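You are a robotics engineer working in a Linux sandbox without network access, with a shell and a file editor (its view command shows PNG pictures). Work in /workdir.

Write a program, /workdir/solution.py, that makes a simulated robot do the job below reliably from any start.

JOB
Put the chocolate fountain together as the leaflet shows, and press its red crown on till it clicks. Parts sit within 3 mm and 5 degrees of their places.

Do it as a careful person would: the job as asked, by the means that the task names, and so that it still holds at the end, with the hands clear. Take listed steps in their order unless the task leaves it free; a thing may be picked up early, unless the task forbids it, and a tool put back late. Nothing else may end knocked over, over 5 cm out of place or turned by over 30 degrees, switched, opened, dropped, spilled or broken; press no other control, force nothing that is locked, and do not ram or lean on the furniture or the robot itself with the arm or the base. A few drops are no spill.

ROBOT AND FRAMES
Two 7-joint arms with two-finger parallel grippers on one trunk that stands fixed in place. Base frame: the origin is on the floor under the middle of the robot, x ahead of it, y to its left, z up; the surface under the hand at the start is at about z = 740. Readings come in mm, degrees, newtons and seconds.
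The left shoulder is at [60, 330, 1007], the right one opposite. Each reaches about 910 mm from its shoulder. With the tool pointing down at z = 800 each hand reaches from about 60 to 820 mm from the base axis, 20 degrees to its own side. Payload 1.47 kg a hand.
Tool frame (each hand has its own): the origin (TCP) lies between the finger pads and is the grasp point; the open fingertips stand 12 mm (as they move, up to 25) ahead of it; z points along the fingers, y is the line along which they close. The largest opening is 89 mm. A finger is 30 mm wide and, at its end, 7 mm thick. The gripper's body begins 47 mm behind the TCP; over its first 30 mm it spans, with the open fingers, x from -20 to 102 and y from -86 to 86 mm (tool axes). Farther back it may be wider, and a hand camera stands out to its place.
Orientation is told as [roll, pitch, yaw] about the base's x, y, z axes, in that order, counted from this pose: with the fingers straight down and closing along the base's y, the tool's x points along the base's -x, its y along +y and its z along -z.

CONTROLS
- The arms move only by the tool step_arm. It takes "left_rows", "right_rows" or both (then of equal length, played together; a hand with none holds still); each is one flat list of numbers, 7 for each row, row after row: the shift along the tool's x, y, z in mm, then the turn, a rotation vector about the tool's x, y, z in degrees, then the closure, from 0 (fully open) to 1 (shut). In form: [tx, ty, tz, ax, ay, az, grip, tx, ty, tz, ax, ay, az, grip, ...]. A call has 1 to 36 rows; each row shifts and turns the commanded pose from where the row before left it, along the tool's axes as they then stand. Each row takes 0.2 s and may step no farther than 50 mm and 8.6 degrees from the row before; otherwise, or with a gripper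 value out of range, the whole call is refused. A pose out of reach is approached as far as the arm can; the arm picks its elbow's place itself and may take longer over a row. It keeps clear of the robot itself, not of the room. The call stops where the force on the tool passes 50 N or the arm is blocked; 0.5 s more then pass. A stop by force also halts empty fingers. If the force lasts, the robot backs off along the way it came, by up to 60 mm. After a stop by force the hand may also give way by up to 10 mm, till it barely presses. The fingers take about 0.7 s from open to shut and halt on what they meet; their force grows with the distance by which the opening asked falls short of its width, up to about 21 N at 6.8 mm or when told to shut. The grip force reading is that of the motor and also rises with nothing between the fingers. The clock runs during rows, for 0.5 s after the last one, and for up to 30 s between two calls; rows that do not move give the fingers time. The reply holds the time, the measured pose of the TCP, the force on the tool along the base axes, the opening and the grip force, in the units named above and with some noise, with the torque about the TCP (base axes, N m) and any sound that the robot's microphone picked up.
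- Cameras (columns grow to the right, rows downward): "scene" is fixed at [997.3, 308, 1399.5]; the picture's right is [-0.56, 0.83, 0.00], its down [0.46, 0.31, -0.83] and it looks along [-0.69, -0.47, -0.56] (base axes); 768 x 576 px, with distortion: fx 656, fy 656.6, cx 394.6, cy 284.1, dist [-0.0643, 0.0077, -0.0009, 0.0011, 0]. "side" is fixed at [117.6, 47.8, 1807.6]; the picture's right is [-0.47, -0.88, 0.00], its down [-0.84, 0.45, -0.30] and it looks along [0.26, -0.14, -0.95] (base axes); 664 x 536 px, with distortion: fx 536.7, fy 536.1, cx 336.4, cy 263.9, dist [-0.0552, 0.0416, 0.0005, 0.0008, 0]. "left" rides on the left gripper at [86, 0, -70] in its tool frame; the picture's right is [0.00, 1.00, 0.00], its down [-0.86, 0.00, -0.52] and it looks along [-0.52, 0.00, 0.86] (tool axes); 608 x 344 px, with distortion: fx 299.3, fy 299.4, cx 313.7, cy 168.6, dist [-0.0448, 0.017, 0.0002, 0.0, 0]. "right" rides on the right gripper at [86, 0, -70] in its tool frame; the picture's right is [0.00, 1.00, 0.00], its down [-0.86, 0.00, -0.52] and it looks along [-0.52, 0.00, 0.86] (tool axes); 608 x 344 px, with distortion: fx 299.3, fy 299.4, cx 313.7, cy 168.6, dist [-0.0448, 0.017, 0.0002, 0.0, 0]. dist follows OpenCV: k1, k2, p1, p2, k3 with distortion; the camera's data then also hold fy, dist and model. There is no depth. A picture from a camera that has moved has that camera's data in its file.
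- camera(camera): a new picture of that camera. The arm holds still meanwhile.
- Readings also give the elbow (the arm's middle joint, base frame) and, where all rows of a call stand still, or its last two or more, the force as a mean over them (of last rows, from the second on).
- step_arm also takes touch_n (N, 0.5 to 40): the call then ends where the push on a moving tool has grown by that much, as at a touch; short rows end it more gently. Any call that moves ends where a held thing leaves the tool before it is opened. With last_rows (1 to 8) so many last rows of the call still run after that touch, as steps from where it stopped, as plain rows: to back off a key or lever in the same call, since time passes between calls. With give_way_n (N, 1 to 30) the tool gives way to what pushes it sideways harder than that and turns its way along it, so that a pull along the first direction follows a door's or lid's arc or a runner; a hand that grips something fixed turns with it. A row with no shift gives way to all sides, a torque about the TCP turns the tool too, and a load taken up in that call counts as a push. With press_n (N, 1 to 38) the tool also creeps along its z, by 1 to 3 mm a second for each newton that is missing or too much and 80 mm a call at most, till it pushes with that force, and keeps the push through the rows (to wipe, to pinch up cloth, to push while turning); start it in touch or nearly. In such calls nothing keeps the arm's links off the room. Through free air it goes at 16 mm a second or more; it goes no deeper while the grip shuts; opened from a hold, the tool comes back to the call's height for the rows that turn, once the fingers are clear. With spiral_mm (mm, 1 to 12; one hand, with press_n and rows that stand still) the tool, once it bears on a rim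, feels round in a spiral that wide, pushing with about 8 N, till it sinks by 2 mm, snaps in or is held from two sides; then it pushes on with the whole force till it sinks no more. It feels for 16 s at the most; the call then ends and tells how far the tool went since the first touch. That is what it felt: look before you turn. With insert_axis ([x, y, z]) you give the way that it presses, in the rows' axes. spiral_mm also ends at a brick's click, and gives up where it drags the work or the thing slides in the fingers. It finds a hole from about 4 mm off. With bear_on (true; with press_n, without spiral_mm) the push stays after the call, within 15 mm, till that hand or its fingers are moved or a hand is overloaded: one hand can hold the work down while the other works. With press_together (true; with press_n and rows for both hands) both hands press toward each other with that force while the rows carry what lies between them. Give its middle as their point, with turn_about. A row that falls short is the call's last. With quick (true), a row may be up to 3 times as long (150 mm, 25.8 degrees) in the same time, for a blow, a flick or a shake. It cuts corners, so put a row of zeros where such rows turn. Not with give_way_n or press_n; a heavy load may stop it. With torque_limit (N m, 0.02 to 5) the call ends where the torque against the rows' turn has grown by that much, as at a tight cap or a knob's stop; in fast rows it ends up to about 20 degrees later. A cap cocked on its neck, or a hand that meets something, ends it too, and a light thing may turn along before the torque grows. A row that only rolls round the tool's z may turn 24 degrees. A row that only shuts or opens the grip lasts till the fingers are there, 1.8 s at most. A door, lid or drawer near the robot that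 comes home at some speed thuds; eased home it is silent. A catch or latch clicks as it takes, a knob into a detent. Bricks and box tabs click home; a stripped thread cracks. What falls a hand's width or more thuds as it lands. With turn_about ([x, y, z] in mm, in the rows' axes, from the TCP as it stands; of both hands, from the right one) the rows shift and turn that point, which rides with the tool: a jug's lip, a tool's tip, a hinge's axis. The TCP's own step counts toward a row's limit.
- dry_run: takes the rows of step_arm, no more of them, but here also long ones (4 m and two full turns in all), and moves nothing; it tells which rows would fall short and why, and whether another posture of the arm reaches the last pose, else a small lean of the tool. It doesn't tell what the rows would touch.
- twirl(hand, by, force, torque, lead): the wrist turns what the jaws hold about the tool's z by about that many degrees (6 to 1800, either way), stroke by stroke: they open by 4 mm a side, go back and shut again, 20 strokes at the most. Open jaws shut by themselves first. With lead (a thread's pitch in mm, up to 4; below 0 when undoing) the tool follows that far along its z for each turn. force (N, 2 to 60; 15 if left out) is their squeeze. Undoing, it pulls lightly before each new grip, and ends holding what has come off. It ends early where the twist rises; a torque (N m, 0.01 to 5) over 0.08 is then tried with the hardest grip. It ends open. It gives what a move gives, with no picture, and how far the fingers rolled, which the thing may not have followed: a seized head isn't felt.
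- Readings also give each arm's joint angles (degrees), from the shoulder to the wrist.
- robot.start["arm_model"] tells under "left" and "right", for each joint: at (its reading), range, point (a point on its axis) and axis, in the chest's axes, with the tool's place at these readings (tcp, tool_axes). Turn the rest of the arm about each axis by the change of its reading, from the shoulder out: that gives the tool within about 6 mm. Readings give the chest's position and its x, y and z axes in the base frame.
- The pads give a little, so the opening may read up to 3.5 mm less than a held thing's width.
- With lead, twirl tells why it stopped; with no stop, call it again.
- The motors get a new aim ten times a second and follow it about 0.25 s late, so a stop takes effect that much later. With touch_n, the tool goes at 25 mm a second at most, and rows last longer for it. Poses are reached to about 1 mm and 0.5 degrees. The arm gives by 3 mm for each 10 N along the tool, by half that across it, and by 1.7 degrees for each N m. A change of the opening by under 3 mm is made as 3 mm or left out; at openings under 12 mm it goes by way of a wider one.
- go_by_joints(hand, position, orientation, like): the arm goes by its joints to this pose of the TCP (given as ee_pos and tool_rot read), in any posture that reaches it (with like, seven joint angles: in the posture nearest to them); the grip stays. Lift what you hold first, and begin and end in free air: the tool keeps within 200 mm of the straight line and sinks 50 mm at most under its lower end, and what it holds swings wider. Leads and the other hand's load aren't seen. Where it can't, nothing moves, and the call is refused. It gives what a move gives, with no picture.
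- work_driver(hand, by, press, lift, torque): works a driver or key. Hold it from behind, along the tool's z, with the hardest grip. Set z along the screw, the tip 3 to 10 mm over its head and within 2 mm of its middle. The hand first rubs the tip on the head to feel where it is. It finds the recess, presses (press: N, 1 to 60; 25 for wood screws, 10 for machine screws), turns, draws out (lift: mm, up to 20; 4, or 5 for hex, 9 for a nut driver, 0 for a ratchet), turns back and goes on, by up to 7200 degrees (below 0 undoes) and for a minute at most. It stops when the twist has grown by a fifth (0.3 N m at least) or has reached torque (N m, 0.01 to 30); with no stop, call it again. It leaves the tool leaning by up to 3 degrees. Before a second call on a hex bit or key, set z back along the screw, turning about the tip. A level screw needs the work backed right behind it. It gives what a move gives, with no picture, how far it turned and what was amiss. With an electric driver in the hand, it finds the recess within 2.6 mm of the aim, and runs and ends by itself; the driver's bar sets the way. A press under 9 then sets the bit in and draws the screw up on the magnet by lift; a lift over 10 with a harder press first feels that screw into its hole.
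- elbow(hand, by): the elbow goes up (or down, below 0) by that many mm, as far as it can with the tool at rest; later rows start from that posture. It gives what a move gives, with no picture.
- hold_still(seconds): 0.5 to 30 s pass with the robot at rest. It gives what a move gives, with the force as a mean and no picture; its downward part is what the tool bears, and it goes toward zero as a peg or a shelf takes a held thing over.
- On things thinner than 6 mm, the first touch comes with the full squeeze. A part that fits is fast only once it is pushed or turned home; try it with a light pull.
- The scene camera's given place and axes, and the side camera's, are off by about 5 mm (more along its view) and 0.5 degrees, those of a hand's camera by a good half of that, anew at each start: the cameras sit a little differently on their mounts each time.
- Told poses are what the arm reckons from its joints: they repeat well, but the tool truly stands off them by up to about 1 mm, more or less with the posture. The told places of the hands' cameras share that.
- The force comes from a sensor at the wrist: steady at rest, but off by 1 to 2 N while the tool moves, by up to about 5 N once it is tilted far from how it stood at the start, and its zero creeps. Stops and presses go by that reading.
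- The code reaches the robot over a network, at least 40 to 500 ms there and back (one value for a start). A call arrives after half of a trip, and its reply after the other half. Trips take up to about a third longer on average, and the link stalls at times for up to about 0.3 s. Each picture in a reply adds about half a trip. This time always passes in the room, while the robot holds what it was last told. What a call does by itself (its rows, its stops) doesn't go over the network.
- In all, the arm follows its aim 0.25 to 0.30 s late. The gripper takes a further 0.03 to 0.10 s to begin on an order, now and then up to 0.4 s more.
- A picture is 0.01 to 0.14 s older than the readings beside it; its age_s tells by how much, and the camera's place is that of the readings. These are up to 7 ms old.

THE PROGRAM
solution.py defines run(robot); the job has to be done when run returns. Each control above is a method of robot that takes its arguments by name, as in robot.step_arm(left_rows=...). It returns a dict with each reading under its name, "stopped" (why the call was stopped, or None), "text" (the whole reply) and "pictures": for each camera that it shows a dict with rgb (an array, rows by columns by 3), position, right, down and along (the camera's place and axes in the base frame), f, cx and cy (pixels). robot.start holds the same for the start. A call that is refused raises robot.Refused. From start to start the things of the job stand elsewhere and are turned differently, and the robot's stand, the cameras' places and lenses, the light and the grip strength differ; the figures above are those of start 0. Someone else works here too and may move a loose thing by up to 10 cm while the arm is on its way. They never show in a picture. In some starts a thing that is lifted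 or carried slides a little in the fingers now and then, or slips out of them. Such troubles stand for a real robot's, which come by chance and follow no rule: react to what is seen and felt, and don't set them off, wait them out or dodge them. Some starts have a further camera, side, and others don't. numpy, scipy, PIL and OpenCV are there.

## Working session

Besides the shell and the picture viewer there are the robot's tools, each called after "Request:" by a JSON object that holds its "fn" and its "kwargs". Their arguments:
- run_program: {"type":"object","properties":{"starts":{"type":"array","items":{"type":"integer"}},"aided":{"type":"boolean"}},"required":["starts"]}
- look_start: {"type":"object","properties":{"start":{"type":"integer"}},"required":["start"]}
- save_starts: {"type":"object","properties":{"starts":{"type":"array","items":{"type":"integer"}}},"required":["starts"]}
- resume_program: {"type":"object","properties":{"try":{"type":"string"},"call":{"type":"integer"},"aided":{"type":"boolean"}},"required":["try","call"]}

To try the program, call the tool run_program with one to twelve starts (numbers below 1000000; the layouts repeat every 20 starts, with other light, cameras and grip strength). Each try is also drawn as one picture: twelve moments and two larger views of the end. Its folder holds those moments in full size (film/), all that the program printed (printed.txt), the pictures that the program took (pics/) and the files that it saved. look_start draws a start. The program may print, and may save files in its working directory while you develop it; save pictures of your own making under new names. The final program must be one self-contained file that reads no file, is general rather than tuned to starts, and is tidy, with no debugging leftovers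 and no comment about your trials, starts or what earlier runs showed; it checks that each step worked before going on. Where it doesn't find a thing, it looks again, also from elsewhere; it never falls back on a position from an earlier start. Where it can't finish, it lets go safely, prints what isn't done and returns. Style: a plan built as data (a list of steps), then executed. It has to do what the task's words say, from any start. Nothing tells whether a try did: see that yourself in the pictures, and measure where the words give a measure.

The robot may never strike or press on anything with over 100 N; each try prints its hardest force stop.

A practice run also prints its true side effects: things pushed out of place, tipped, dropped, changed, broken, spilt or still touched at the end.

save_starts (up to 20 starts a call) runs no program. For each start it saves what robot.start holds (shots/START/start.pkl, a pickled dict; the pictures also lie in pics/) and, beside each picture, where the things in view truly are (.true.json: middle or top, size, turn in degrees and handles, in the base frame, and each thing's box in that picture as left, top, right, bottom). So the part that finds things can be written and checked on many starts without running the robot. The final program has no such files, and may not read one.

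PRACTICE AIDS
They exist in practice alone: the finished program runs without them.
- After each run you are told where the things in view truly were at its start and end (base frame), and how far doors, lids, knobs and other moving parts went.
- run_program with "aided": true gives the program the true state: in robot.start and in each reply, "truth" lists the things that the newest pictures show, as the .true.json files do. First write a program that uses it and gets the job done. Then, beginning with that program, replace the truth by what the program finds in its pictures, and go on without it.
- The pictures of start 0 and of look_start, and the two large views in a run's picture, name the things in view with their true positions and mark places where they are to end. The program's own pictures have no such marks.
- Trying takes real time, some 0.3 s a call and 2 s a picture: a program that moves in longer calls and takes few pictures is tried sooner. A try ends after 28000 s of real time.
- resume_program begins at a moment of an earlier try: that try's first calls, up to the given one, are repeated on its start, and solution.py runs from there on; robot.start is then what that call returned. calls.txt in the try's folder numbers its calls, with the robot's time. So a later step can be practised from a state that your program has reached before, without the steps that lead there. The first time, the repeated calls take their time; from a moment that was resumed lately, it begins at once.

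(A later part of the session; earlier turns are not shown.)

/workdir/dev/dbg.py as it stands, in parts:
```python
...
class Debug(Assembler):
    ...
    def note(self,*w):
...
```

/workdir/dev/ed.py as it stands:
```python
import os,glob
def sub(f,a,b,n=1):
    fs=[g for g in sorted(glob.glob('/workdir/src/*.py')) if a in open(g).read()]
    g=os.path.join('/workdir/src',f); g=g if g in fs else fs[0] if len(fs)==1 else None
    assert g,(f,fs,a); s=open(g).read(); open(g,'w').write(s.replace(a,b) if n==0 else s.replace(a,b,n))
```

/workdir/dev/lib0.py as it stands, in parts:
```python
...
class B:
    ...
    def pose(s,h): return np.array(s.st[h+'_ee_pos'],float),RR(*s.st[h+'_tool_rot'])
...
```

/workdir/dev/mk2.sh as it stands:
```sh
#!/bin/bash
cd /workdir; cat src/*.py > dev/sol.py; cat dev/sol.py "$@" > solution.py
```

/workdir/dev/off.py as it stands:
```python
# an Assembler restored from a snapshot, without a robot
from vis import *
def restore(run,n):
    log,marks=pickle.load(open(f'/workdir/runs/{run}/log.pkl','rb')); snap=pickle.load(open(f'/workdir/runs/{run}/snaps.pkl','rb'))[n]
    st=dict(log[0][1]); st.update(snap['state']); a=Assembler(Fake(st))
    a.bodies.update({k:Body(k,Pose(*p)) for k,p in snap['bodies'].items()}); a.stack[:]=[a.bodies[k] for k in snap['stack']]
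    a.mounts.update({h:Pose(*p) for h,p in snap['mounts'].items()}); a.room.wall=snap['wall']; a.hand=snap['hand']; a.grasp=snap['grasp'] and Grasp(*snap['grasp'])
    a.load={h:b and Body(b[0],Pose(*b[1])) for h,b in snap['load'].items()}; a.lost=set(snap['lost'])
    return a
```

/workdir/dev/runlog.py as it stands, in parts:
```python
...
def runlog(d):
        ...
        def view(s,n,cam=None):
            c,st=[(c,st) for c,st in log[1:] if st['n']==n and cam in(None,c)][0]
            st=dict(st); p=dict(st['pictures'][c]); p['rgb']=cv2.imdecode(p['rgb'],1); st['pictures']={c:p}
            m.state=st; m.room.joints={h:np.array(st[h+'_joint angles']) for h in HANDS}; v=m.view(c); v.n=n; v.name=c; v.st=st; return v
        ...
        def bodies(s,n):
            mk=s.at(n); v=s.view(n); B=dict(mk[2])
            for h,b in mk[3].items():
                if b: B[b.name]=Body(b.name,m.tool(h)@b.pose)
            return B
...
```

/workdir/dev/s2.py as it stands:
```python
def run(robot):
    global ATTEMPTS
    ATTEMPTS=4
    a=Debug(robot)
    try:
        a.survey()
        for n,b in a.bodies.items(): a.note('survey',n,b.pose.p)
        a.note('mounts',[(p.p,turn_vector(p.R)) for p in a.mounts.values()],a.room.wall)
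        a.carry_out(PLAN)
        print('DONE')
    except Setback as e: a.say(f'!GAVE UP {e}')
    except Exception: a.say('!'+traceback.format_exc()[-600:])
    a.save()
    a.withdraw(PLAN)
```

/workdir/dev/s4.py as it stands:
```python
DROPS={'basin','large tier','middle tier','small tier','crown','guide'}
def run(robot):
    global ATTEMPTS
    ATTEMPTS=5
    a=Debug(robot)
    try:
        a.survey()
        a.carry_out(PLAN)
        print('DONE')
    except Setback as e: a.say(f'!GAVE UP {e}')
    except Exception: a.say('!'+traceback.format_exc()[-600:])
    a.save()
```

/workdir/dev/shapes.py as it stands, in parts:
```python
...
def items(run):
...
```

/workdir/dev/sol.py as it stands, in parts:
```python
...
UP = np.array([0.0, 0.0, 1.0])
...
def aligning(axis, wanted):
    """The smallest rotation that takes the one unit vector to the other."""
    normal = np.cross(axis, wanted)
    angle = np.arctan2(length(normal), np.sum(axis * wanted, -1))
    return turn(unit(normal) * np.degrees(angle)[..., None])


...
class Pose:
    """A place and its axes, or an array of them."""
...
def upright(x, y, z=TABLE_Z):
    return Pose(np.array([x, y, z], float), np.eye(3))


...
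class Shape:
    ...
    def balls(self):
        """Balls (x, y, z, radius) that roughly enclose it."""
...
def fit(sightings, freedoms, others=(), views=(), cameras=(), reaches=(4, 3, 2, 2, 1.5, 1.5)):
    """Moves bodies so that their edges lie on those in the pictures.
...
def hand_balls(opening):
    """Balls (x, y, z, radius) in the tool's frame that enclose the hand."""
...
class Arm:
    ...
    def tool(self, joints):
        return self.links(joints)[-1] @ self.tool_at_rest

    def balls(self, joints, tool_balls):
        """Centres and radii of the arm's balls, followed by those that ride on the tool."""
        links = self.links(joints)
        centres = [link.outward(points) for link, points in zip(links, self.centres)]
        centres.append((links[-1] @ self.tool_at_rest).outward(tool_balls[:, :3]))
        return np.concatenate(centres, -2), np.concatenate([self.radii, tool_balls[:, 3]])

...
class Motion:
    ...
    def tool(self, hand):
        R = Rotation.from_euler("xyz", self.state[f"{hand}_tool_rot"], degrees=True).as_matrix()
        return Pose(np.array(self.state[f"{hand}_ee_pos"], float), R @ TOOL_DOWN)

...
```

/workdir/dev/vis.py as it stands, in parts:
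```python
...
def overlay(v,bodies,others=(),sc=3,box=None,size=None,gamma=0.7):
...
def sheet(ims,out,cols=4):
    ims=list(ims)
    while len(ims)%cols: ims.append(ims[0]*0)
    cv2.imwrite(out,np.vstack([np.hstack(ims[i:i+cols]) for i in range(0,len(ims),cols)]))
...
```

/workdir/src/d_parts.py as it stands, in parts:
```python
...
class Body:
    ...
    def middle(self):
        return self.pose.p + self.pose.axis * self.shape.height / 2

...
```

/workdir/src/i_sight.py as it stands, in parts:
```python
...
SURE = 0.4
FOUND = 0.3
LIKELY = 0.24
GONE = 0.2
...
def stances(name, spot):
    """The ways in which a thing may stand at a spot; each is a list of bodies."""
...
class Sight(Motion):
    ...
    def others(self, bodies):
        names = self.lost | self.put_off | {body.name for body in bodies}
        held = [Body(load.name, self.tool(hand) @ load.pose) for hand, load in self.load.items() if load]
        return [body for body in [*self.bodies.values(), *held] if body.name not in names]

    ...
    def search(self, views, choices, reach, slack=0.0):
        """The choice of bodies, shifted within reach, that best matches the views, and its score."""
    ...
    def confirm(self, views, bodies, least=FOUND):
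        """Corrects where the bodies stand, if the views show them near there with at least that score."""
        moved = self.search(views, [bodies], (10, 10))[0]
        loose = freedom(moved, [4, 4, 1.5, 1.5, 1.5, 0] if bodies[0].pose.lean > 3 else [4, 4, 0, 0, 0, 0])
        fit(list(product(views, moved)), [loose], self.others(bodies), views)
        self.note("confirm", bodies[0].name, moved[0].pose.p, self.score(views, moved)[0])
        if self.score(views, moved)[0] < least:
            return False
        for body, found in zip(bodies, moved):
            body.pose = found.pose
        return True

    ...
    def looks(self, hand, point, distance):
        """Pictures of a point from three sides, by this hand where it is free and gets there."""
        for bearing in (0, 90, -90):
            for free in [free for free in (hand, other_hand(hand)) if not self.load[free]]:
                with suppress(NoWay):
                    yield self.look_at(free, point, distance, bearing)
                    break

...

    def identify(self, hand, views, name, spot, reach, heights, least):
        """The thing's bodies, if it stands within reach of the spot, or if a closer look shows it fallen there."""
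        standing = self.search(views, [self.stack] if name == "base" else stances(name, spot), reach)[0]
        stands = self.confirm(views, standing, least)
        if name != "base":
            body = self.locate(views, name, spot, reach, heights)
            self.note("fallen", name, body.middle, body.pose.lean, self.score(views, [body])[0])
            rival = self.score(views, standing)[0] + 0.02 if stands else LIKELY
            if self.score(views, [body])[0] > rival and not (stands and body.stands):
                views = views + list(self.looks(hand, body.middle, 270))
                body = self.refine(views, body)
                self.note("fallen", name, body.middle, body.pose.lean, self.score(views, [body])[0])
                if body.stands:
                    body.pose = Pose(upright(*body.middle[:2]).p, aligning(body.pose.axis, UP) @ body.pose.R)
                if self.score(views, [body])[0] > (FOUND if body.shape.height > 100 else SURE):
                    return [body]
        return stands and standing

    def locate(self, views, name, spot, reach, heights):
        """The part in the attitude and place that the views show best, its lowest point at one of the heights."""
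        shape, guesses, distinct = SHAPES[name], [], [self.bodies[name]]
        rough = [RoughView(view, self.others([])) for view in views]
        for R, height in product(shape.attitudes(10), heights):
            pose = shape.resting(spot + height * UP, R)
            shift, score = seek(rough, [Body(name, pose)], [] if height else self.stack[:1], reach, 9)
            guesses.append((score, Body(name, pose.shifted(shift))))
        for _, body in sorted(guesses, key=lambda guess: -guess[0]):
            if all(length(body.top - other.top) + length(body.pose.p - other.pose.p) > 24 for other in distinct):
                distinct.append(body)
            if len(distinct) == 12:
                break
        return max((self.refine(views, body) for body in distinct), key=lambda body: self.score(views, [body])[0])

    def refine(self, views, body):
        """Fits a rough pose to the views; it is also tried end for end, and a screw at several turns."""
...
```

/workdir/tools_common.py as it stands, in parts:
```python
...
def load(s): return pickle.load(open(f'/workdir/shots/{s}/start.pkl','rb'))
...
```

```bash
cd /workdir/dev; python - <<'E'
from ed import sub
s=open('/workdir/src/i_sight.py').read(); a=s.index('    def identify(self'); b=s.index('    def locate')
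sub('i_sight.py',s[a:b],'''    def identify(self, hand, views, name, spot, reach, heights, least):
        """The thing's bodies, if it stands within reach of the spot, or if a closer look shows it fallen there."""
        body = name != "base" and self.locate(views, name, spot, reach, heights)
        score = self.score(views, [body])[0] if body else 0
        self.note("fallen", name, body.middle, body.pose.lean, score) if body else 0
        standing = self.search(views, stances(name, spot) if body else [self.stack], reach)[0]
        stands = self.confirm(views, standing, least)
        if score > (self.score(views, standing[:1])[0] + 0.02 if stands else LIKELY) and not (stands and body.stands):
            views = views + list(self.looks(hand, body.middle, 270))
            body = self.refine(views, body)
            self.note("fallen", name, body.middle, body.pose.lean, self.score(views, [body])[0])
            if body.stands:
                body.pose = Pose(upright(*body.middle[:2]).p, aligning(body.pose.axis, UP) @ body.pose.R)
            if self.score(views, [body])[0] > (FOUND if body.shape.height > 100 else SURE):
                return [body]
        return stands and standing

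''')
sub('i_sight.py','''        fit(list(product(views, moved)), [loose], self.others(bodies), views)
''','''        if self.score(views, moved)[0] > GONE:
            fit(list(product(views, moved)), [loose], self.others(bodies), views)
''')
E
cd ..; bash dev/mk2.sh dev/dbg.py dev/inj.py dev/s4.py; python -c "import solution"
```

```text
(no output)
```

```bash
cd /workdir/dev; python - <<'E'
from ed import sub
sub('i_sight.py','''        if self.score(views, moved)[0] > GONE:
            fit(list(product(views, moved)), [loose], self.others(bodies), views)
''','''        fit(list(product(views, moved)), [loose], self.others(bodies), views)
''')
E
cd ..; bash dev/mk2.sh dev/dbg.py dev/inj.py dev/s4.py; python -c "import solution"
```

```text
(no output)
```

Request:
{"fn": "run_program", "kwargs": {"starts": [79,81,82,83,84], "aided": true}}

```text
start 79: the program ran to its end; ended at 1270 s after 696 calls; force stops 0; side effects: none; picture: runs/039_start79/film.png
truly, at the start (base frame, mm): fountain base middle [435.0, 3.0, 789.0], turned -4.0 degrees; fountain basin middle [415.0, 210.0, 758.0], turned -165.0 degrees; fountain auger middle [659.0, 91.0, 827.0], turned -73.0 degrees; fountain tower middle [594.0, 1.0, 820.0], turned -29.0 degrees; large fountain tier middle [408.0, -165.0, 757.0], turned -91.0 degrees; middle fountain tier middle [464.0, -382.0, 755.0], turned -1.0 degrees; small fountain tier middle [609.0, -144.0, 754.0], turned 84.0 degrees; auger guide middle [550.0, -237.0, 756.0], turned 78.0 degrees; fountain crown middle [641.0, -305.0, 755.0], turned -71.0 degrees; drying peg middle [659.0, 91.0, 752.0], turned -73.0 degrees
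truly, at the end (base frame, mm): fountain base middle [435.0, 3.0, 789.0], turned -4.0 degrees; fountain basin middle [435.0, 2.0, 821.0], turned 172.0 degrees; fountain auger middle [434.0, 2.0, 901.0], turned -91.0 degrees; fountain tower middle [435.0, 3.0, 886.0], turned -29.0 degrees; large fountain tier middle [435.0, 1.0, 865.0], turned -137.0 degrees; middle fountain tier middle [435.0, 2.0, 898.0], turned 50.0 degrees; small fountain tier middle [434.0, 3.0, 932.0], turned 72.0 degrees; auger guide middle [435.0, 2.0, 987.0], turned 74.0 degrees; fountain crown middle [435.0, 3.0, 969.0], turned 116.0 degrees; drying peg middle [659.0, 91.0, 752.0], turned -73.0 degrees
!67 INJECTED drop of basin
Trying again: injected.
!82 162s fallen basin [550.2 106.4 757.9] 0.31 0.75 err [0.24 0.45 -0.10] tilt 0
!200 INJECTED drop of large tier
Trying again: injected.
!214 410s fallen large tier [546.2 -174.0 770.9] 14.2 0.67 err [1.2 -0.99 -1.1] tilt 14
!226 442s fallen large tier [546.0 -174.0 771.4] 14.1 0.67 err [0.96 -0.96 -0.61] tilt 14
Trying again: the guide isn't where it was.
!246 476s fallen guide [556.2 -255.3 755.8] 0.80 0.55 err [0.21 -0.31 -0.22] tilt 0
!299 INJECTED drop of middle tier
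Trying again: injected.
!312 604s fallen middle tier [640.5 -313.3 769.4] 13.9 0.67 err [0.53 -1.3 -0.59] tilt 14
!325 633s fallen middle tier [640.5 -313.1 769.9] 13.9 0.68 err [0.50 -1.1 -0.14] tilt 14
!380 INJECTED drop of small tier
Trying again: injected.
!395 750s fallen small tier [601.3 -266.8 771.5] 23.0 0.66 err [0.35 -0.84 -0.55] tilt 23
!408 778s fallen small tier [601.4 -266.7 771.8] 22.8 0.67 err [0.38 -0.65 -0.22] tilt 23
!458 INJECTED drop of crown
Trying again: injected.
!475 890s fallen crown [578.6 -269.3 764.2] 60.0 0.51 err [0.64 -1.3 0.21] tilt 59
!488 922s fallen crown [578.2 -268.8 764.3] 60.0 0.57 err [0.25 -0.82 0.33] tilt 59
Trying again: the crown won't go down.
!653 INJECTED drop of guide
Trying again: injected.
!666 1213s fallen guide [559.3 -246.6 756.1] 0.63 0.59 err [0.34 -0.58 0.08] tilt 0
DONE

start 81: the program ran to its end; ended at 1095 s after 613 calls; force stops 0; side effects: none; picture: runs/039_start81/film.png
truly, at the start (base frame, mm): fountain base middle [513.0, -75.0, 789.0], turned 65.0 degrees; fountain basin middle [386.0, 216.0, 758.0], turned 176.0 degrees; fountain auger middle [538.0, 211.0, 827.0], turned -103.0 degrees; fountain tower middle [630.0, 110.0, 820.0], turned -27.0 degrees; large fountain tier middle [322.0, -204.0, 757.0], turned 106.0 degrees; middle fountain tier middle [376.0, -434.0, 755.0], turned 13.0 degrees; small fountain tier middle [467.0, -262.0, 754.0], turned 31.0 degrees; auger guide middle [566.0, -469.0, 756.0], turned 94.0 degrees; fountain crown middle [573.0, -351.0, 755.0], turned 11.0 degrees; drying peg middle [538.0, 211.0, 752.0], turned -103.0 degrees; fountain leaflet middle [747.0, -203.0, 873.0], turned -95.0 degrees
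truly, at the end (base frame, mm): fountain base middle [513.0, -75.0, 789.0], turned 65.0 degrees; fountain basin middle [513.0, -75.0, 821.0], turned 167.0 degrees; fountain auger middle [513.0, -74.0, 901.0], turned -124.0 degrees; fountain tower middle [513.0, -75.0, 886.0], turned -12.0 degrees; large fountain tier middle [513.0, -74.0, 865.0], turned 162.0 degrees; middle fountain tier middle [513.0, -75.0, 898.0], turned 75.0 degrees; small fountain tier middle [513.0, -74.0, 932.0], turned 42.0 degrees; auger guide middle [513.0, -74.0, 987.0], turned 91.0 degrees; fountain crown middle [513.0, -75.0, 969.0], turned 99.0 degrees; drying peg middle [538.0, 211.0, 752.0], turned -103.0 degrees; fountain leaflet middle [747.0, -203.0, 873.0], turned -95.0 degrees
!70 INJECTED drop of basin
Trying again: injected.
!86 164s fallen basin [529.9 79.5 758.6] 0.09 0.76 err [0.91 1.5 0.56] tilt 0
!130 go_by_joints STOP stopped (left hand): the held thing left the tool; the commanded pose is now the measured one
Trying again: the left arm was stopped (left hand): the held thing left the tool; the commanded pose is now the measured one.
!146 282s fallen auger [522.5 85.6 817.6] 0.24 0.43 err [0.51 0.65 0.57] tilt 0
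!161 323s fallen auger [522.3 85.3 817.2] 0.12 0.46 err [0.32 0.31 0.22] tilt 0
!241 INJECTED drop of large tier
Trying again: injected.
!255 479s fallen large tier [466.4 -268.7 763.5] 6.47 0.72 err [1.4 0.27 -0.52] tilt 6
!268 509s fallen large tier [466.2 -268.6 764.2] 6.52 0.70 err [1.2 0.39 0.25] tilt 6
!321 INJECTED drop of middle tier
Trying again: injected.
!336 626s fallen middle tier [477.2 -264.7 765.8] 11.5 0.67 err [1.2 0.35 0.78] tilt 12
!349 655s fallen middle tier [477.1 -264.6 765.5] 11.8 0.70 err [1.1 0.36 0.51] tilt 12
!400 INJECTED drop of small tier
Trying again: injected.
!415 763s fallen small tier [606.9 -358.1 771.5] 27.5 0.59 err [0.91 0.89 0.45] tilt 28
!428 790s fallen small tier [606.8 -358.4 771.1] 28.3 0.63 err [0.76 0.61 0.13] tilt 28
!489 INJECTED drop of crown
Trying again: injected.
!507 920s fallen crown [561.7 -406.1 754.5] 0.97 0.75 err [1.7 -0.11 -0.50] tilt 0
!561 step_arm STOP stopped in row 9 (right hand): the arm was blocked (forearm on something outside); the commanded pose is now t
!564 INJECTED drop of guide
Trying again: injected.
!567 step_arm STOP stopped in row 3 (right hand): the arm was blocked; the commanded pose is now the measured one
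!568 step_arm STOP stopped in row 3 (right hand): the arm was blocked; the commanded pose is now the measured one
!582 1041s fallen guide [580.7 -455.7 756.8] 0.49 0.63 err [0.70 0.31 0.76] tilt 0
DONE

start 82: the program ran to its end; ended at 630 s after 255 calls; force stops 0; side effects: fountain basin on the floor; picture: runs/039_start82/film.png
truly, at the start (base frame, mm): fountain base middle [432.0, -3.0, 789.0], turned 8.0 degrees; fountain basin middle [418.0, 217.0, 758.0], turned -94.0 degrees; fountain auger middle [634.0, 237.0, 827.0], turned -118.0 degrees; fountain tower middle [738.0, 177.0, 820.0], turned -46.0 degrees; large fountain tier middle [405.0, -175.0, 757.0], turned -90.0 degrees; middle fountain tier middle [379.0, -327.0, 755.0], turned -74.0 degrees; small fountain tier middle [633.0, -355.0, 754.0], turned -44.0 degrees; auger guide middle [533.0, -196.0, 756.0], turned -126.0 degrees; fountain crown middle [614.0, -221.0, 755.0], turned 98.0 degrees
truly, at the end (base frame, mm): fountain base middle [432.0, -3.0, 789.0], turned 8.0 degrees; fountain basin middle [319.0, 183.0, 18.0], turned 1.0 degrees; fountain auger middle [634.0, 237.0, 827.0], turned -118.0 degrees; fountain tower middle [738.0, 177.0, 820.0], turned -46.0 degrees; large fountain tier middle [405.0, -175.0, 757.0], turned -90.0 degrees; middle fountain tier middle [379.0, -327.0, 755.0], turned -74.0 degrees; small fountain tier middle [633.0, -355.0, 754.0], turned -44.0 degrees; auger guide middle [533.0, -196.0, 756.0], turned -126.0 degrees; fountain crown middle [614.0, -221.0, 755.0], turned 98.0 degrees; fountain leaflet middle [828.0, -148.0, 873.0], turned -85.0 degrees
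Trying again: the basin isn't where it was.
!68 130s fallen basin [469.3 170.8 758.4] 0.17 0.79 err [0.26 -0.20 0.38] tilt 0
!86 INJECTED drop of basin
Trying again: injected.
!101 203s fallen basin [221.7 64.4 800.7] 57.3 0.22 err [12.7 -75.6 719.7] tilt 90
!101 203s fallen basin [387.1 226.6 883.6] 143.8 0.20 err [178.1 86.6 802.6] tilt 90
!126 270s fallen basin [573.2 -478.4 786.3] 132.1 0.37 err [363.2 -618.4 705.3] tilt 90
!137 314s fallen basin [576.7 -497.5 770.8] 128.4 0.34 err [366.7 -637.5 689.8] tilt 90
Trying again: the basin can't be found.
!152 338s fallen basin [221.8 64.1 800.8] 57.5 0.21 err [11.8 -75.9 719.8] tilt 90
!152 338s fallen basin [386.8 226.6 883.4] 144.2 0.19 err [176.8 86.6 802.4] tilt 90
!177 403s fallen basin [463.2 382.0 794.0] 61.0 0.33 err [252.2 242.0 713.0] tilt 90
!192 455s fallen basin [448.8 385.4 790.8] 119.0 0.25 err [237.8 244.4 709.8] tilt 90
Trying again: the basin can't be found.
!206 476s fallen basin [222.1 -94.9 801.5] 58.6 0.34 err [10.1 -235.9 720.5] tilt 90
!214 508s fallen basin [217.7 -99.8 795.5] 58.8 0.15 err [5.7 -240.8 714.5] tilt 90
!214 508s fallen basin [222.6 198.2 807.9] 49.0 0.17 err [10.6 57.2 726.9] tilt 90
!240 576s fallen basin [410.5 -457.7 810.8] 131.4 0.40 err [196.5 -598.7 729.8] tilt 90
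!252 624s fallen basin [419.1 -458.1 807.9] 130.4 0.22 err [100.1 -641.1 789.9] tilt 0
Trying again: the basin can't be found.
!GAVE UP 5 attempts to place the basin have failed

start 83: the program ran to its end; ended at 1143 s after 561 calls; force stops 0; side effects: none; picture: runs/039_start83/film.png
truly, at the start (base frame, mm): fountain base middle [496.0, -67.0, 789.0], turned -86.0 degrees; fountain basin middle [404.0, 151.0, 758.0], turned 60.0 degrees; fountain auger middle [640.0, 90.0, 827.0], turned -52.0 degrees; fountain tower middle [648.0, -188.0, 820.0], turned 66.0 degrees; large fountain tier middle [402.0, -260.0, 757.0], turned -82.0 degrees; middle fountain tier middle [425.0, -428.0, 755.0], turned -86.0 degrees; small fountain tier middle [551.0, -211.0, 754.0], turned -94.0 degrees; auger guide middle [547.0, -473.0, 756.0], turned 140.0 degrees; fountain crown middle [578.0, -326.0, 755.0], turned 99.0 degrees; drying peg middle [640.0, 90.0, 752.0], turned -52.0 degrees
truly, at the end (base frame, mm): fountain base middle [496.0, -67.0, 789.0], turned -86.0 degrees; fountain basin middle [496.0, -67.0, 821.0], turned 16.0 degrees; fountain auger middle [497.0, -67.0, 901.0], turned -58.0 degrees; fountain tower middle [496.0, -67.0, 886.0], turned 66.0 degrees; large fountain tier middle [496.0, -66.0, 865.0], turned -112.0 degrees; middle fountain tier middle [496.0, -67.0, 898.0], turned -89.0 degrees; small fountain tier middle [496.0, -66.0, 932.0], turned -148.0 degrees; auger guide middle [496.0, -67.0, 987.0], turned 143.0 degrees; fountain crown middle [496.0, -67.0, 969.0], turned -142.0 degrees; drying peg middle [640.0, 90.0, 752.0], turned -52.0 degrees; fountain leaflet middle [832.0, -175.0, 873.0], turned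 -80.0 degrees
!71 INJECTED drop of basin
Trying again: injected.
!86 185s fallen basin [604.2 -92.1 789.1] 36.1 0.66 err [0.21 0.88 0.12] tilt 36
!99 234s fallen basin [604.0 -92.4 789.9] 36.1 0.70 err [-0.03 0.63 0.88] tilt 36
Trying again: the right arm finds no free way.
!280 INJECTED drop of middle tier
Trying again: injected.
!292 613s fallen middle tier [579.5 -312.9 767.9] 16.4 0.61 err [1.5 1.1 -2.1] tilt 17
!304 644s fallen middle tier [579.7 -313.2 770.4] 16.3 0.66 err [1.7 0.83 0.41] tilt 17
!357 INJECTED drop of small tier
Trying again: injected.
!370 769s fallen small tier [574.6 -283.4 770.1] 26.3 0.61 err [0.60 1.6 0.14] tilt 26
!382 797s fallen small tier [574.8 -283.5 771.1] 25.9 0.63 err [0.80 1.5 1.1] tilt 26
!432 INJECTED drop of crown
Trying again: injected.
!447 918s fallen crown [505.4 -317.9 754.3] 5.08 0.73 err [1.4 1.1 -0.71] tilt 0
!458 949s fallen crown [505.3 -317.8 754.1] 1.19 0.73 err [1.3 1.2 -0.93] tilt 0
!516 INJECTED drop of guide
Trying again: injected.
!527 1073s fallen guide [546.9 -470.6 751.9] 0.79 0.61 err [1.9 -0.58 -4.1] tilt 0
DONE

start 84: the program ran to its end; ended at 956 s after 583 calls; force stops 0; side effects: none; picture: runs/039_start84/film.png
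truly, at the start (base frame, mm): fountain base middle [479.0, -39.0, 789.0], turned 16.0 degrees; fountain basin middle [416.0, 223.0, 758.0], turned 37.0 degrees; fountain auger middle [609.0, 181.0, 827.0], turned -84.0 degrees; fountain tower middle [651.0, 65.0, 820.0], turned -74.0 degrees; large fountain tier middle [403.0, -264.0, 757.0], turned -82.0 degrees; middle fountain tier middle [352.0, -430.0, 755.0], turned -46.0 degrees; small fountain tier middle [550.0, -215.0, 754.0], turned -172.0 degrees; auger guide middle [532.0, -342.0, 756.0], turned 132.0 degrees; fountain crown middle [616.0, -334.0, 755.0], turned -19.0 degrees; drying peg middle [609.0, 181.0, 752.0], turned -84.0 degrees
truly, at the end (base frame, mm): fountain base middle [479.0, -39.0, 789.0], turned 16.0 degrees; fountain basin middle [479.0, -40.0, 821.0], turned 35.0 degrees; fountain auger middle [479.0, -39.0, 901.0], turned -101.0 degrees; fountain tower middle [479.0, -40.0, 886.0], turned -69.0 degrees; large fountain tier middle [479.0, -40.0, 865.0], turned -44.0 degrees; middle fountain tier middle [479.0, -40.0, 898.0], turned 0.0 degrees; small fountain tier middle [479.0, -40.0, 932.0], turned 138.0 degrees; auger guide middle [480.0, -40.0, 987.0], turned -166.0 degrees; fountain crown middle [479.0, -40.0, 969.0], turned -69.0 degrees; drying peg middle [609.0, 181.0, 752.0], turned -84.0 degrees
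!69 INJECTED drop of basin
Trying again: injected.
!84 148s fallen basin [579.1 -6.6 789.2] 39.1 0.70 err [0.07 -0.60 -0.76] tilt 39
!97 192s fallen basin [579.1 -6.8 789.3] 39.1 0.72 err [0.10 -0.80 -0.68] tilt 39
!216 go_by_joints STOP stopped (right hand): the held thing left the tool; the commanded pose is now the measured one
Trying again: the right arm was stopped (right hand): the held thing left the tool; the commanded pose is now the measured one.
!230 388s fallen large tier [442.9 -373.0 756.8] 0.22 0.74 err [-0.08 -0.04 -0.25] tilt 0
!276 step_arm STOP stopped in row 5 (right hand): the held thing left the tool; the commanded pose is now the measured one
Trying again: the middle tier has left the fingers.
!293 500s fallen middle tier [350.7 -432.3 755.4] 0.22 0.77 err [-0.30 -0.27 0.39] tilt 0
!306 go_by_joints STOP stopped (right hand): the held thing left the tool; the commanded pose is now the measured one
Trying again: the right arm was stopped (right hand): the held thing left the tool; the commanded pose is now the measured one.
!307 step_arm STOP stopped in row 1 (right hand): the held thing left the tool; the commanded pose is now the measured one
!322 549s fallen middle tier [412.3 -430.7 755.7] 0.19 0.77 err [-0.70 0.35 0.75] tilt 0
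!378 INJECTED drop of small tier
Trying again: injected.
!392 659s fallen small tier [622.5 -349.8 771.7] 29.6 0.61 err [0.53 0.22 -0.33] tilt 30
!405 684s fallen small tier [622.2 -350.0 772.0] 29.8 0.63 err [0.23 0.05 -0.01] tilt 30
!457 INJECTED drop of crown
Trying again: injected.
!472 781s fallen crown [556.4 -351.1 763.3] 31.1 0.66 err [-0.56 -0.05 0.31] tilt 30
!484 810s fallen crown [556.3 -351.2 763.2] 30.1 0.69 err [-0.66 -0.17 0.16] tilt 30
!542 INJECTED drop of guide
Trying again: injected.
!554 906s fallen guide [508.2 -327.6 757.3] 0.48 0.62 err [0.19 0.43 1.3] tilt 0
DONE
```

```bash
cd /workdir; grep -E "^!?(55[0-9]|56[0-9]) " runs/039_start81/notes.txt | cut -c1-220; sed -n '553,569p' runs/039_start81/calls.txt; cd dev; cat > t18.py <<'E'
from off import *
run=sys.argv[1]
snaps=pickle.load(open(f'/workdir/runs/{run}/snaps.pkl','rb'))
for n in sorted(snaps):
    if int(sys.argv[2])<=n<=int(sys.argv[3]):
        a=restore(run,n); h=a.hand; q=a.room.joints[h]; c,r=a.room.arms[h].balls(q[None],hand_balls(50)); g=c[0,:,1]-r-a.room.wall; k=g.argmin()
        print(n,h,q,'elbow',a.state[h+'_elbow'],'wall',a.room.wall,'gap',g[k].round(1),k,c[0,k],a.tool(h).p)
E
python t18.py 039_start81 553 570
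```

```text
552 995s confirm guide [567.9 -470.1 740.0] 0.66 err [1.9 -1.1]
552 995s check guide [567.9 -470.1 740.0] 0.58 217.9 err [1.9 -1.1]
554 999s confirm guide [567.0 -470.1 740.0] 0.64 err [1.0 -1.1]
554 999s check guide [567.0 -470.1 740.0] 0.56 153.2 err [1.0 -1.1]
556 1001s confirm guide [567.3 -470.3 740.0] 0.58 err [1.3 -1.3]
556 1001s check guide [567.3 -470.3 740.0] 0.51 132.9 err [1.3 -1.3]
557 1003s at grip [0.43 0.06 0.19]
558 1004s closed 15.7 [0.30 -0.30 0.20]
560 1007s slide guide [0.37 -1.1 -0.22]
560 1007s load guide 0.62 0.30 err [0.48 -1.5 0.28] tilt 0
!561 step_arm STOP stopped in row 9 (right hand): the arm was blocked (forearm on something outside); the commanded pose is now t
!564 INJECTED drop of guide
!564 RECOVER injected
565 1016s slipped guide [573.8 -457.6 803.8]
!567 step_arm STOP stopped in row 3 (right hand): the arm was blocked; the commanded pose is now the measured one
!568 step_arm STOP stopped in row 3 (right hand): the arm was blocked; the commanded pose is now the measured one
553 998.8 s step_arm
554 999.0 s camera
555 1001.3 s step_arm
556 1001.5 s camera
557 1002.7 s step_arm
558 1004.2 s step_arm
559 1006.7 s step_arm
560 1006.9 s camera
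561 1009.4 s step_arm
562 1011.1 s step_arm
563 1012.9 s step_arm
564 1014.6 s step_arm
565 1015.9 s step_arm
566 1017.5 s step_arm
567 1018.6 s step_arm
568 1019.9 s step_arm
569 1022.2 s go_by_joints
554 right [-138.5  -46.7  114.1  111.    50.9   58.4  -95.8] elbow [262.9, -214.9, 1191.9] wall -548.0 gap 20.2 48 [ 609.77 -507.83  867.91] [ 567.9 -470.3  808. ]
556 right [-140.1  -48.7  116.9  111.4   53.5   56.   -97.2] elbow [271.1, -215.0, 1182.0] wall -548.0 gap 20.0 48 [ 609.14 -508.    843.26] [ 566.9 -470.4  782.6]
557 right [-140.1  -48.7  116.9  111.5   53.5   56.   -97.2] elbow [271.0, -214.9, 1183.1] wall -548.0 gap 19.7 48 [ 608.37 -508.3   842.75] [ 566.9 -470.4  782.8]
558 right [-140.1  -48.7  116.9  111.5   53.5   56.   -97.2] elbow [271.0, -214.9, 1183.1] wall -548.0 gap 19.7 48 [ 608.37 -508.3   842.75] [ 566.9 -470.4  782.8]
560 right [-135.4  -43.1  108.8  110.    46.4   62.7  -93.6] elbow [245.9, -216.0, 1208.9] wall -548.0 gap 19.7 48 [ 608.71 -508.32  913.9 ] [ 566.8 -470.7  853.8]
565 right [-172.8  -68.4  123.9   48.4   43.   114.1  -82.2] elbow [346.1, -338.1, 1088.0] wall -548.0 gap -29.3 19 [ 638.26 -525.32 1096.48] [ 595.6 -464.3  840.3]
```

```bash
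cd /workdir; sed -n '/^!488/,/^!653/p' runs/039_start79/notes.txt | grep -v -E "check|bring|gate|find stack|stack " | cut -c1-130 | awk 'NR<22 || NR>62' | head -70; echo; sed -n '/^!99 /,/choose auger/p' runs/039_start83/notes.txt | grep -v -E "check|bring|gate|find stack|stack " | cut -c1-130 | head -40; grep -E "large tier" runs/039_start83/notes.txt | grep -v check | head -20 | cut -c1-130
```

```text
!488 922s fallen crown [578.2 -268.8 764.3] 60.0 0.57 err [0.25 -0.82 0.33] tilt 59
488 922s choose crown right 45
493 929s confirm crown [569.2 -259.7 758.5] 0.66 err [-8.8 8.3]
495 934s confirm crown [568.5 -259.2 758.3] 0.68 err [-9.5 8.8]
497 936s confirm crown [568.3 -259.1 757.6] 0.65 err [-9.7 8.9]
498 938s at grip [0.09 -0.32 0.10]
499 939s closed 56.0 [-1.5 0.20 0.20]
501 942s slide crown [0.20 -0.64 0.21]
501 942s load crown 0.61 59.5 err [0.63 -0.52 1.5] tilt 59
501 942s carry 59.1 293.3
510 956s slide crown [0.01 0.27 -0.30]
510 956s load crown 0.60 0.20 err [0.50 -1.2 0.26] tilt 1
514 967s lower [0.47 0.07 10.3] [-1.1 -0.50 1.2]
515 969s feel [0.20 0.20 0.00] [-24.6 -11.7 0.00] 225.8
518 973s lower [-0.48 0.53 10.4] [-1.3 -0.40 0.90]
519 976s feel [-0.30 0.20 0.00] [30.9 -9.9 0.00] 225.8
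522 980s lower [-0.69 -0.49 10.7] [-1.0 -0.20 1.3]
523 983s feel [-0.20 0.40 0.00] [9.0 -59.0 0.00] 226.1
526 987s lower [0.52 -0.77 10.5] [-1.4 -0.10 1.2]
527 990s feel [-0.20 0.40 0.00] [31.2 -49.2 0.00] 226.0
530 994s lower [-0.28 -2.5 10.1] [-1.5 -0.60 0.80]
621 1143s lower [0.50 -0.01 0.49] [-0.90 -0.60 1.5]
626 1147s seated crown [-0.06 0.43 1.6] 0.61 0.66 TRUE [0.00 0.00] 215.0 tilt 0
634 heard: snap
634 1162s press 12 [0.94 -1.1 1.7] [-3.4 -1.8 10.9] 1
634 1162s press 18 [0.94 -1.1 1.7] [-3.4 -1.8 10.9] 1
634 1162s press 26 [0.94 -1.1 1.7] [-3.4 -1.8 10.9] 1
634 1162s press 34 [0.94 -1.1 1.7] [-3.4 -1.8 10.9] 1
638 1164s seated crown [-0.24 0.67 0.33] 1.08 0.66 TRUE [0.00 0.00] 214.0 tilt 0
638 1164s choose guide right 0
641 1170s confirm guide [551.9 -251.1 740.0] 0.68 err [0.85 -1.1]
643 1175s confirm guide [551.7 -251.1 740.0] 0.67 err [0.73 -1.1]
645 1178s confirm guide [551.7 -250.8 740.0] 0.63 err [0.69 -0.85]
646 1180s at grip [-0.01 0.55 -0.51]
647 1181s closed 16.0 [-0.60 -0.40 0.50]
649 1184s slide guide [-0.05 0.86 -0.13]
649 1184s load guide 0.61 0.07 err [0.15 0.24 -0.23] tilt 0
!653 INJECTED drop of guide

!99 234s fallen basin [604.0 -92.4 789.9] 36.1 0.70 err [-0.03 0.63 0.88] tilt 36
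99 234s choose basin right 30
108 252s confirm basin [593.9 -88.1 774.3] 0.58 err [-10.1 4.9]
110 256s confirm basin [592.6 -89.4 774.0] 0.39 err [-11.4 3.6]
112 260s confirm basin [593.1 -88.0 773.7] 0.43 err [-10.9 5.0]
113 262s at grip [0.27 -0.31 0.34]
114 264s closed 23.9 [0.20 0.00 0.30]
116 267s slide basin [1.1 -0.04 -1.8]
116 267s load basin 0.52 36.4 err [0.29 0.81 -2.9] tilt 36
122 272s slide basin [0.41 0.19 -0.04]
122 272s load basin 0.59 0.03 err [1.1 0.98 -1.3] tilt 1
127 289s lower [0.34 -0.57 0.04] [-0.90 0.50 -1.7]
132 293s seated basin [0.41 -0.61 -0.34] 0.18 0.70 TRUE [1.0 0.00] 62.0 tilt 0
132 293s choose auger left 0
25 44s survey large tier [403.5 -258.5 740.0] 0.66 err [1.5 1.5]
206 442s choose large tier right 45
210 451s confirm large tier [401.7 -260.0 740.0] 0.74 err [-0.27 0.01]
212 456s confirm large tier [401.8 -260.3 740.0] 0.72 err [-0.23 -0.26]
214 459s confirm large tier [402.9 -260.3 740.0] 0.46 err [0.89 -0.33]
218 466s slide large tier [-1.5 -0.37 -1.4]
218 466s load large tier 0.63 0.36 err [0.24 -0.79 -0.62] tilt 0
223 474s slide large tier [0.03 -0.04 -0.01]
223 474s load large tier 0.65 0.18 err [-0.76 -0.07 -0.86] tilt 0
227 487s choose large tier right 45
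230 490s confirm large tier [360.7 -262.1 739.3] 0.76 err [-0.31 -0.09]
232 495s confirm large tier [360.0 -262.1 739.3] 0.74 err [-1.0 -0.07]
234 498s confirm large tier [360.0 -261.7 739.3] 0.67 err [-0.99 0.33]
238 504s slide large tier [-1.1 -0.30 -0.48]
238 504s load large tier 0.61 0.20 err [-0.11 -0.47 -0.46] tilt 0
245 515s slide large tier [0.11 0.03 -0.01]
245 515s load large tier 0.61 0.05 err [-0.05 1.1 -1.6] tilt 0
246 bring large tier by [ -1.   -0.4 -12.4] miss [ 0.1 -0.1 -0.1] lean 0.07 
249 bring large tier by [ -0.1   0.2 -98. ] miss [ 2.7 -3.4 -0.7] lean 0.07 
252 536s slide large tier [-0.07 0.09 -0.03]
```

```bash
cd /workdir; sed -n '/^510 /,/^626 /p' runs/039_start79/notes.txt | grep -E "gate|load|stack tower|feel|choose|RECOVER|lower" | cut -c1-130 | awk '{$2="";print}' | head -90; cd dev; python - <<'E'
from runlog import *
R=runlog('039_start79'); ims=[]
ns=[n for n,c in R.ns if 508<=n<=590]; print(ns)
for n in ns[3:9]:
    v=R.view(n); B=R.bodies(n); ims.append(overlay(v,[B['crown'],B['small tier']],list(B.values()),size=400))
sheet(ims,'o.png',3)
E
```

```text
510  stack tower [435.5 1.4 806.0] ([0.55 -1.6 -0.41] [0.14 -0.99 0.03]) err [0.47 -1.6]
510  load crown 0.60 0.20 err [0.50 -1.2 0.26] tilt 1
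513  gate [0.57 0.38 3.4] [0.00 0.00 0.00]
514  lower [0.47 0.07 10.3] [-1.1 -0.50 1.2]
515  feel [0.20 0.20 0.00] [-24.6 -11.7 0.00] 225.8
517  gate [-0.28 -0.17 2.5] [-0.76 -0.05 0.00]
518  lower [-0.48 0.53 10.4] [-1.3 -0.40 0.90]
519  feel [-0.30 0.20 0.00] [30.9 -9.9 0.00] 225.8
521  gate [-0.83 -0.53 2.0] [0.07 -0.86 0.00]
522  lower [-0.69 -0.49 10.7] [-1.0 -0.20 1.3]
523  feel [-0.20 0.40 0.00] [9.0 -59.0 0.00] 226.1
525  gate [0.53 -0.96 3.0] [0.44 -0.62 0.00]
526  lower [0.52 -0.77 10.5] [-1.4 -0.10 1.2]
527  feel [-0.20 0.40 0.00] [31.2 -49.2 0.00] 226.0
529  gate [-0.59 -1.3 2.5] [-0.15 -1.6 0.00]
530  lower [-0.28 -2.5 10.1] [-1.5 -0.60 0.80]
531  feel [-0.40 -0.10 0.00] [34.5 22.3 -0.00] 225.6
536  stack tower [434.4 3.2 806.0] ([-0.20 0.17 -0.19] [-0.47 -0.07 -0.56]) err [-0.55 0.16]
536  load crown 0.63 0.37 err [0.69 -0.02 0.10] tilt 1
537  gate [1.1 0.10 3.7] [0.57 -0.36 0.00]
538  lower [1.3 0.56 10.7] [-1.3 -0.30 0.80]
539  feel [-0.30 0.40 0.00] [43.7 -78.8 0.00] 226.0
541  gate [0.03 -0.14 2.3] [0.10 0.18 0.00]
542  lower [-0.17 0.06 10.6] [-1.2 -0.20 1.2]
543  feel [0.10 0.30 0.00] [-30.8 -35.1 0.00] 226.1
545  gate [-1.0 -0.99 2.3] [-0.47 -1.7 0.00]
546  lower [0.69 -1.8 10.4] [-1.6 -0.40 0.50]
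547  feel [-0.10 0.20 0.00] [4.2 -60.6 0.00] 225.9
549  gate [0.83 -1.1 3.0] [0.73 -1.3 0.00]
550  lower [0.73 -1.2 10.4] [-1.2 -0.30 1.0]
551  feel [-0.30 0.20 0.00] [14.1 8.5 -0.00] 225.9
553  gate [-1.4 -1.6 3.0] [-0.90 -1.2 0.00]
554  lower [-1.4 -1.6 10.7] [-1.1 -0.50 1.2]
555  feel [-0.30 0.10 0.00] [44.1 -47.3 0.00] 226.2
560  stack tower [435.4 2.3 806.0] ([0.46 -0.56 -0.41] [0.11 -0.50 -0.46]) err [0.35 -0.70]
560  load crown 0.61 0.44 err [1.3 -0.69 -0.32] tilt 1
561  gate [0.37 -1.1 2.6] [0.40 -0.86 0.00]
562  lower [0.30 -0.83 10.6] [-1.5 0.00 1.2]
563  feel [-0.60 0.40 0.00] [74.6 -48.6 0.00] 226.0
565  gate [1.6 0.78 2.9] [0.80 0.62 0.00]
566  lower [1.1 0.79 10.4] [-1.1 -0.30 1.2]
567  feel [-0.20 0.30 0.00] [-31.4 -64.0 0.00] 225.9
569  gate [-0.75 -0.89 2.9] [-0.66 -1.4 0.00]
570  lower [-0.65 -1.2 10.5] [-0.90 -0.10 1.3]
571  feel [-0.10 0.40 0.00] [14.9 -79.8 0.00] 226.0
573  gate [1.1 -1.6 1.8] [1.4 -1.7 0.00]
574  lower [1.3 -1.6 10.3] [-1.2 -0.20 1.4]
575  feel [0.00 0.50 0.00] [24.2 -75.3 0.00] 225.8
577  gate [0.12 -1.3 2.6] [-0.11 -1.1 0.00]
578  lower [-0.14 -0.67 10.4] [-1.2 -0.40 1.4]
579  feel [-0.30 0.40 0.00] [22.7 -48.6 0.00] 225.8
584  stack tower [435.1 2.5 806.0] ([0.19 0.08 -0.18] [-0.25 -0.14 -0.39]) err [0.09 -0.50]
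584  load crown 0.63 0.80 err [0.94 -0.19 -0.34] tilt 0
!584  the crown won't go down
594  load crown 0.65 1.19 err [0.43 -1.1 0.13] tilt 1
598  choose crown right 0
609  load crown 0.68 0.27 err [1.4 -1.7 1.9] tilt 0
616  stack tower [435.4 2.7 806.0] ([0.74 1.1 0.70] [0.24 0.83 0.57]) err [0.43 -0.28]
616  load crown 0.58 0.24 err [0.67 -0.66 0.59] tilt 0
619  gate [-0.50 -0.01 2.6] [0.00 0.00 0.00]
621  lower [0.50 -0.01 0.49] [-0.90 -0.60 1.5]
[508, 509, 510, 534, 535, 536, 558, 559, 560, 582, 583, 584]
```

View /workdir/dev/o.png

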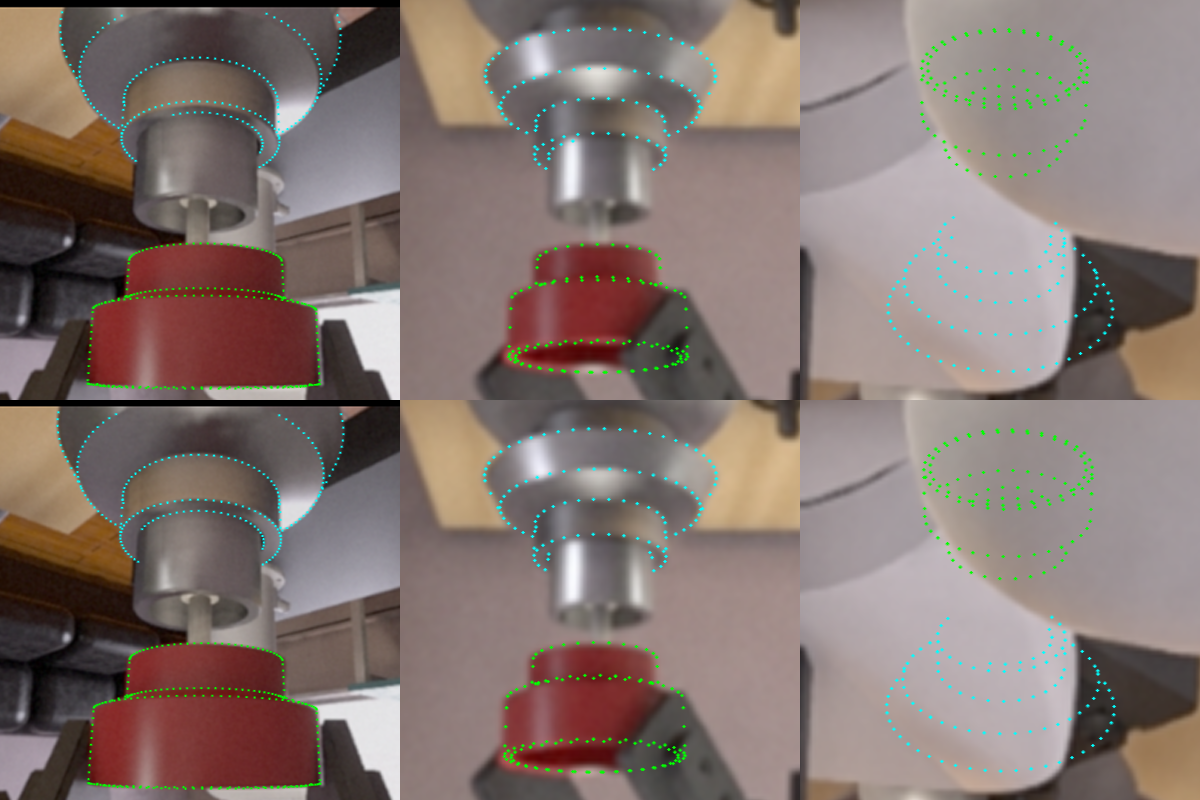

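```bash
cd /workdir; cat > dev/t19.py <<'E'
import glob,re,sys,collections
import numpy as np
S=collections.defaultdict(list); P=collections.defaultdict(list)
for f in sorted(sum([glob.glob(f'/workdir/runs/{p}*/notes.txt') for p in sys.argv[1:]],[])):
    part=None; n=0
    for l in open(f):
        m=re.search(r' choose (.*) (left|right) (\S+)',l)
        if m: part=(m[1],m[3]); n=0
        if ' gate ' in l: n+=1
        if (' seated ' in l or "won't go" in l) and n: S[part].append(n); n=0
for k in sorted(S): print(k,len(S[k]),sorted(collections.Counter(S[k]).items()))
E
python dev/t19.py 02[3-9] 03
```

```text
('auger', '-105') 4 [(1, 3), (2, 1)]
('auger', '-75') 2 [(1, 2)]
('auger', '-90') 6 [(1, 1), (15, 5)]
('auger', '0') 14 [(1, 14)]
('auger', '15') 3 [(1, 3)]
('basin', '0') 30 [(1, 22), (2, 6), (3, 1), (5, 1)]
('basin', '30') 2 [(1, 2)]
('crown', '0') 11 [(1, 7), (2, 3), (3, 1)]
('crown', '45') 1 [(15, 1)]
('guide', '0') 11 [(1, 11)]
('large tier', '45') 14 [(1, 9), (2, 3), (5, 1), (20, 1)]
('middle tier', '0') 12 [(1, 12)]
('small tier', '0') 10 [(1, 8), (3, 1), (7, 1)]
('small tier', '15') 2 [(1, 1), (2, 1)]
('tower', '-105') 1 [(6, 1)]
('tower', '-75') 2 [(1, 2)]
('tower', '0') 8 [(1, 5), (2, 3)]
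('tower', '15') 10 [(1, 8), (2, 1), (3, 1)]
```

```bash
cd /workdir; rm -rf src_v3; cp -r src src_v3; sed -i 's/ATTEMPTS=4/ATTEMPTS=8/' dev/s2.py; bash dev/mk2.sh dev/dbg.py dev/s2.py; python -c "import solution"; df -h /workdir | tail -1; du -sh runs
```

```text
/dev/vda        252G  7.0G   75G   9% /
5.4G	runs
```

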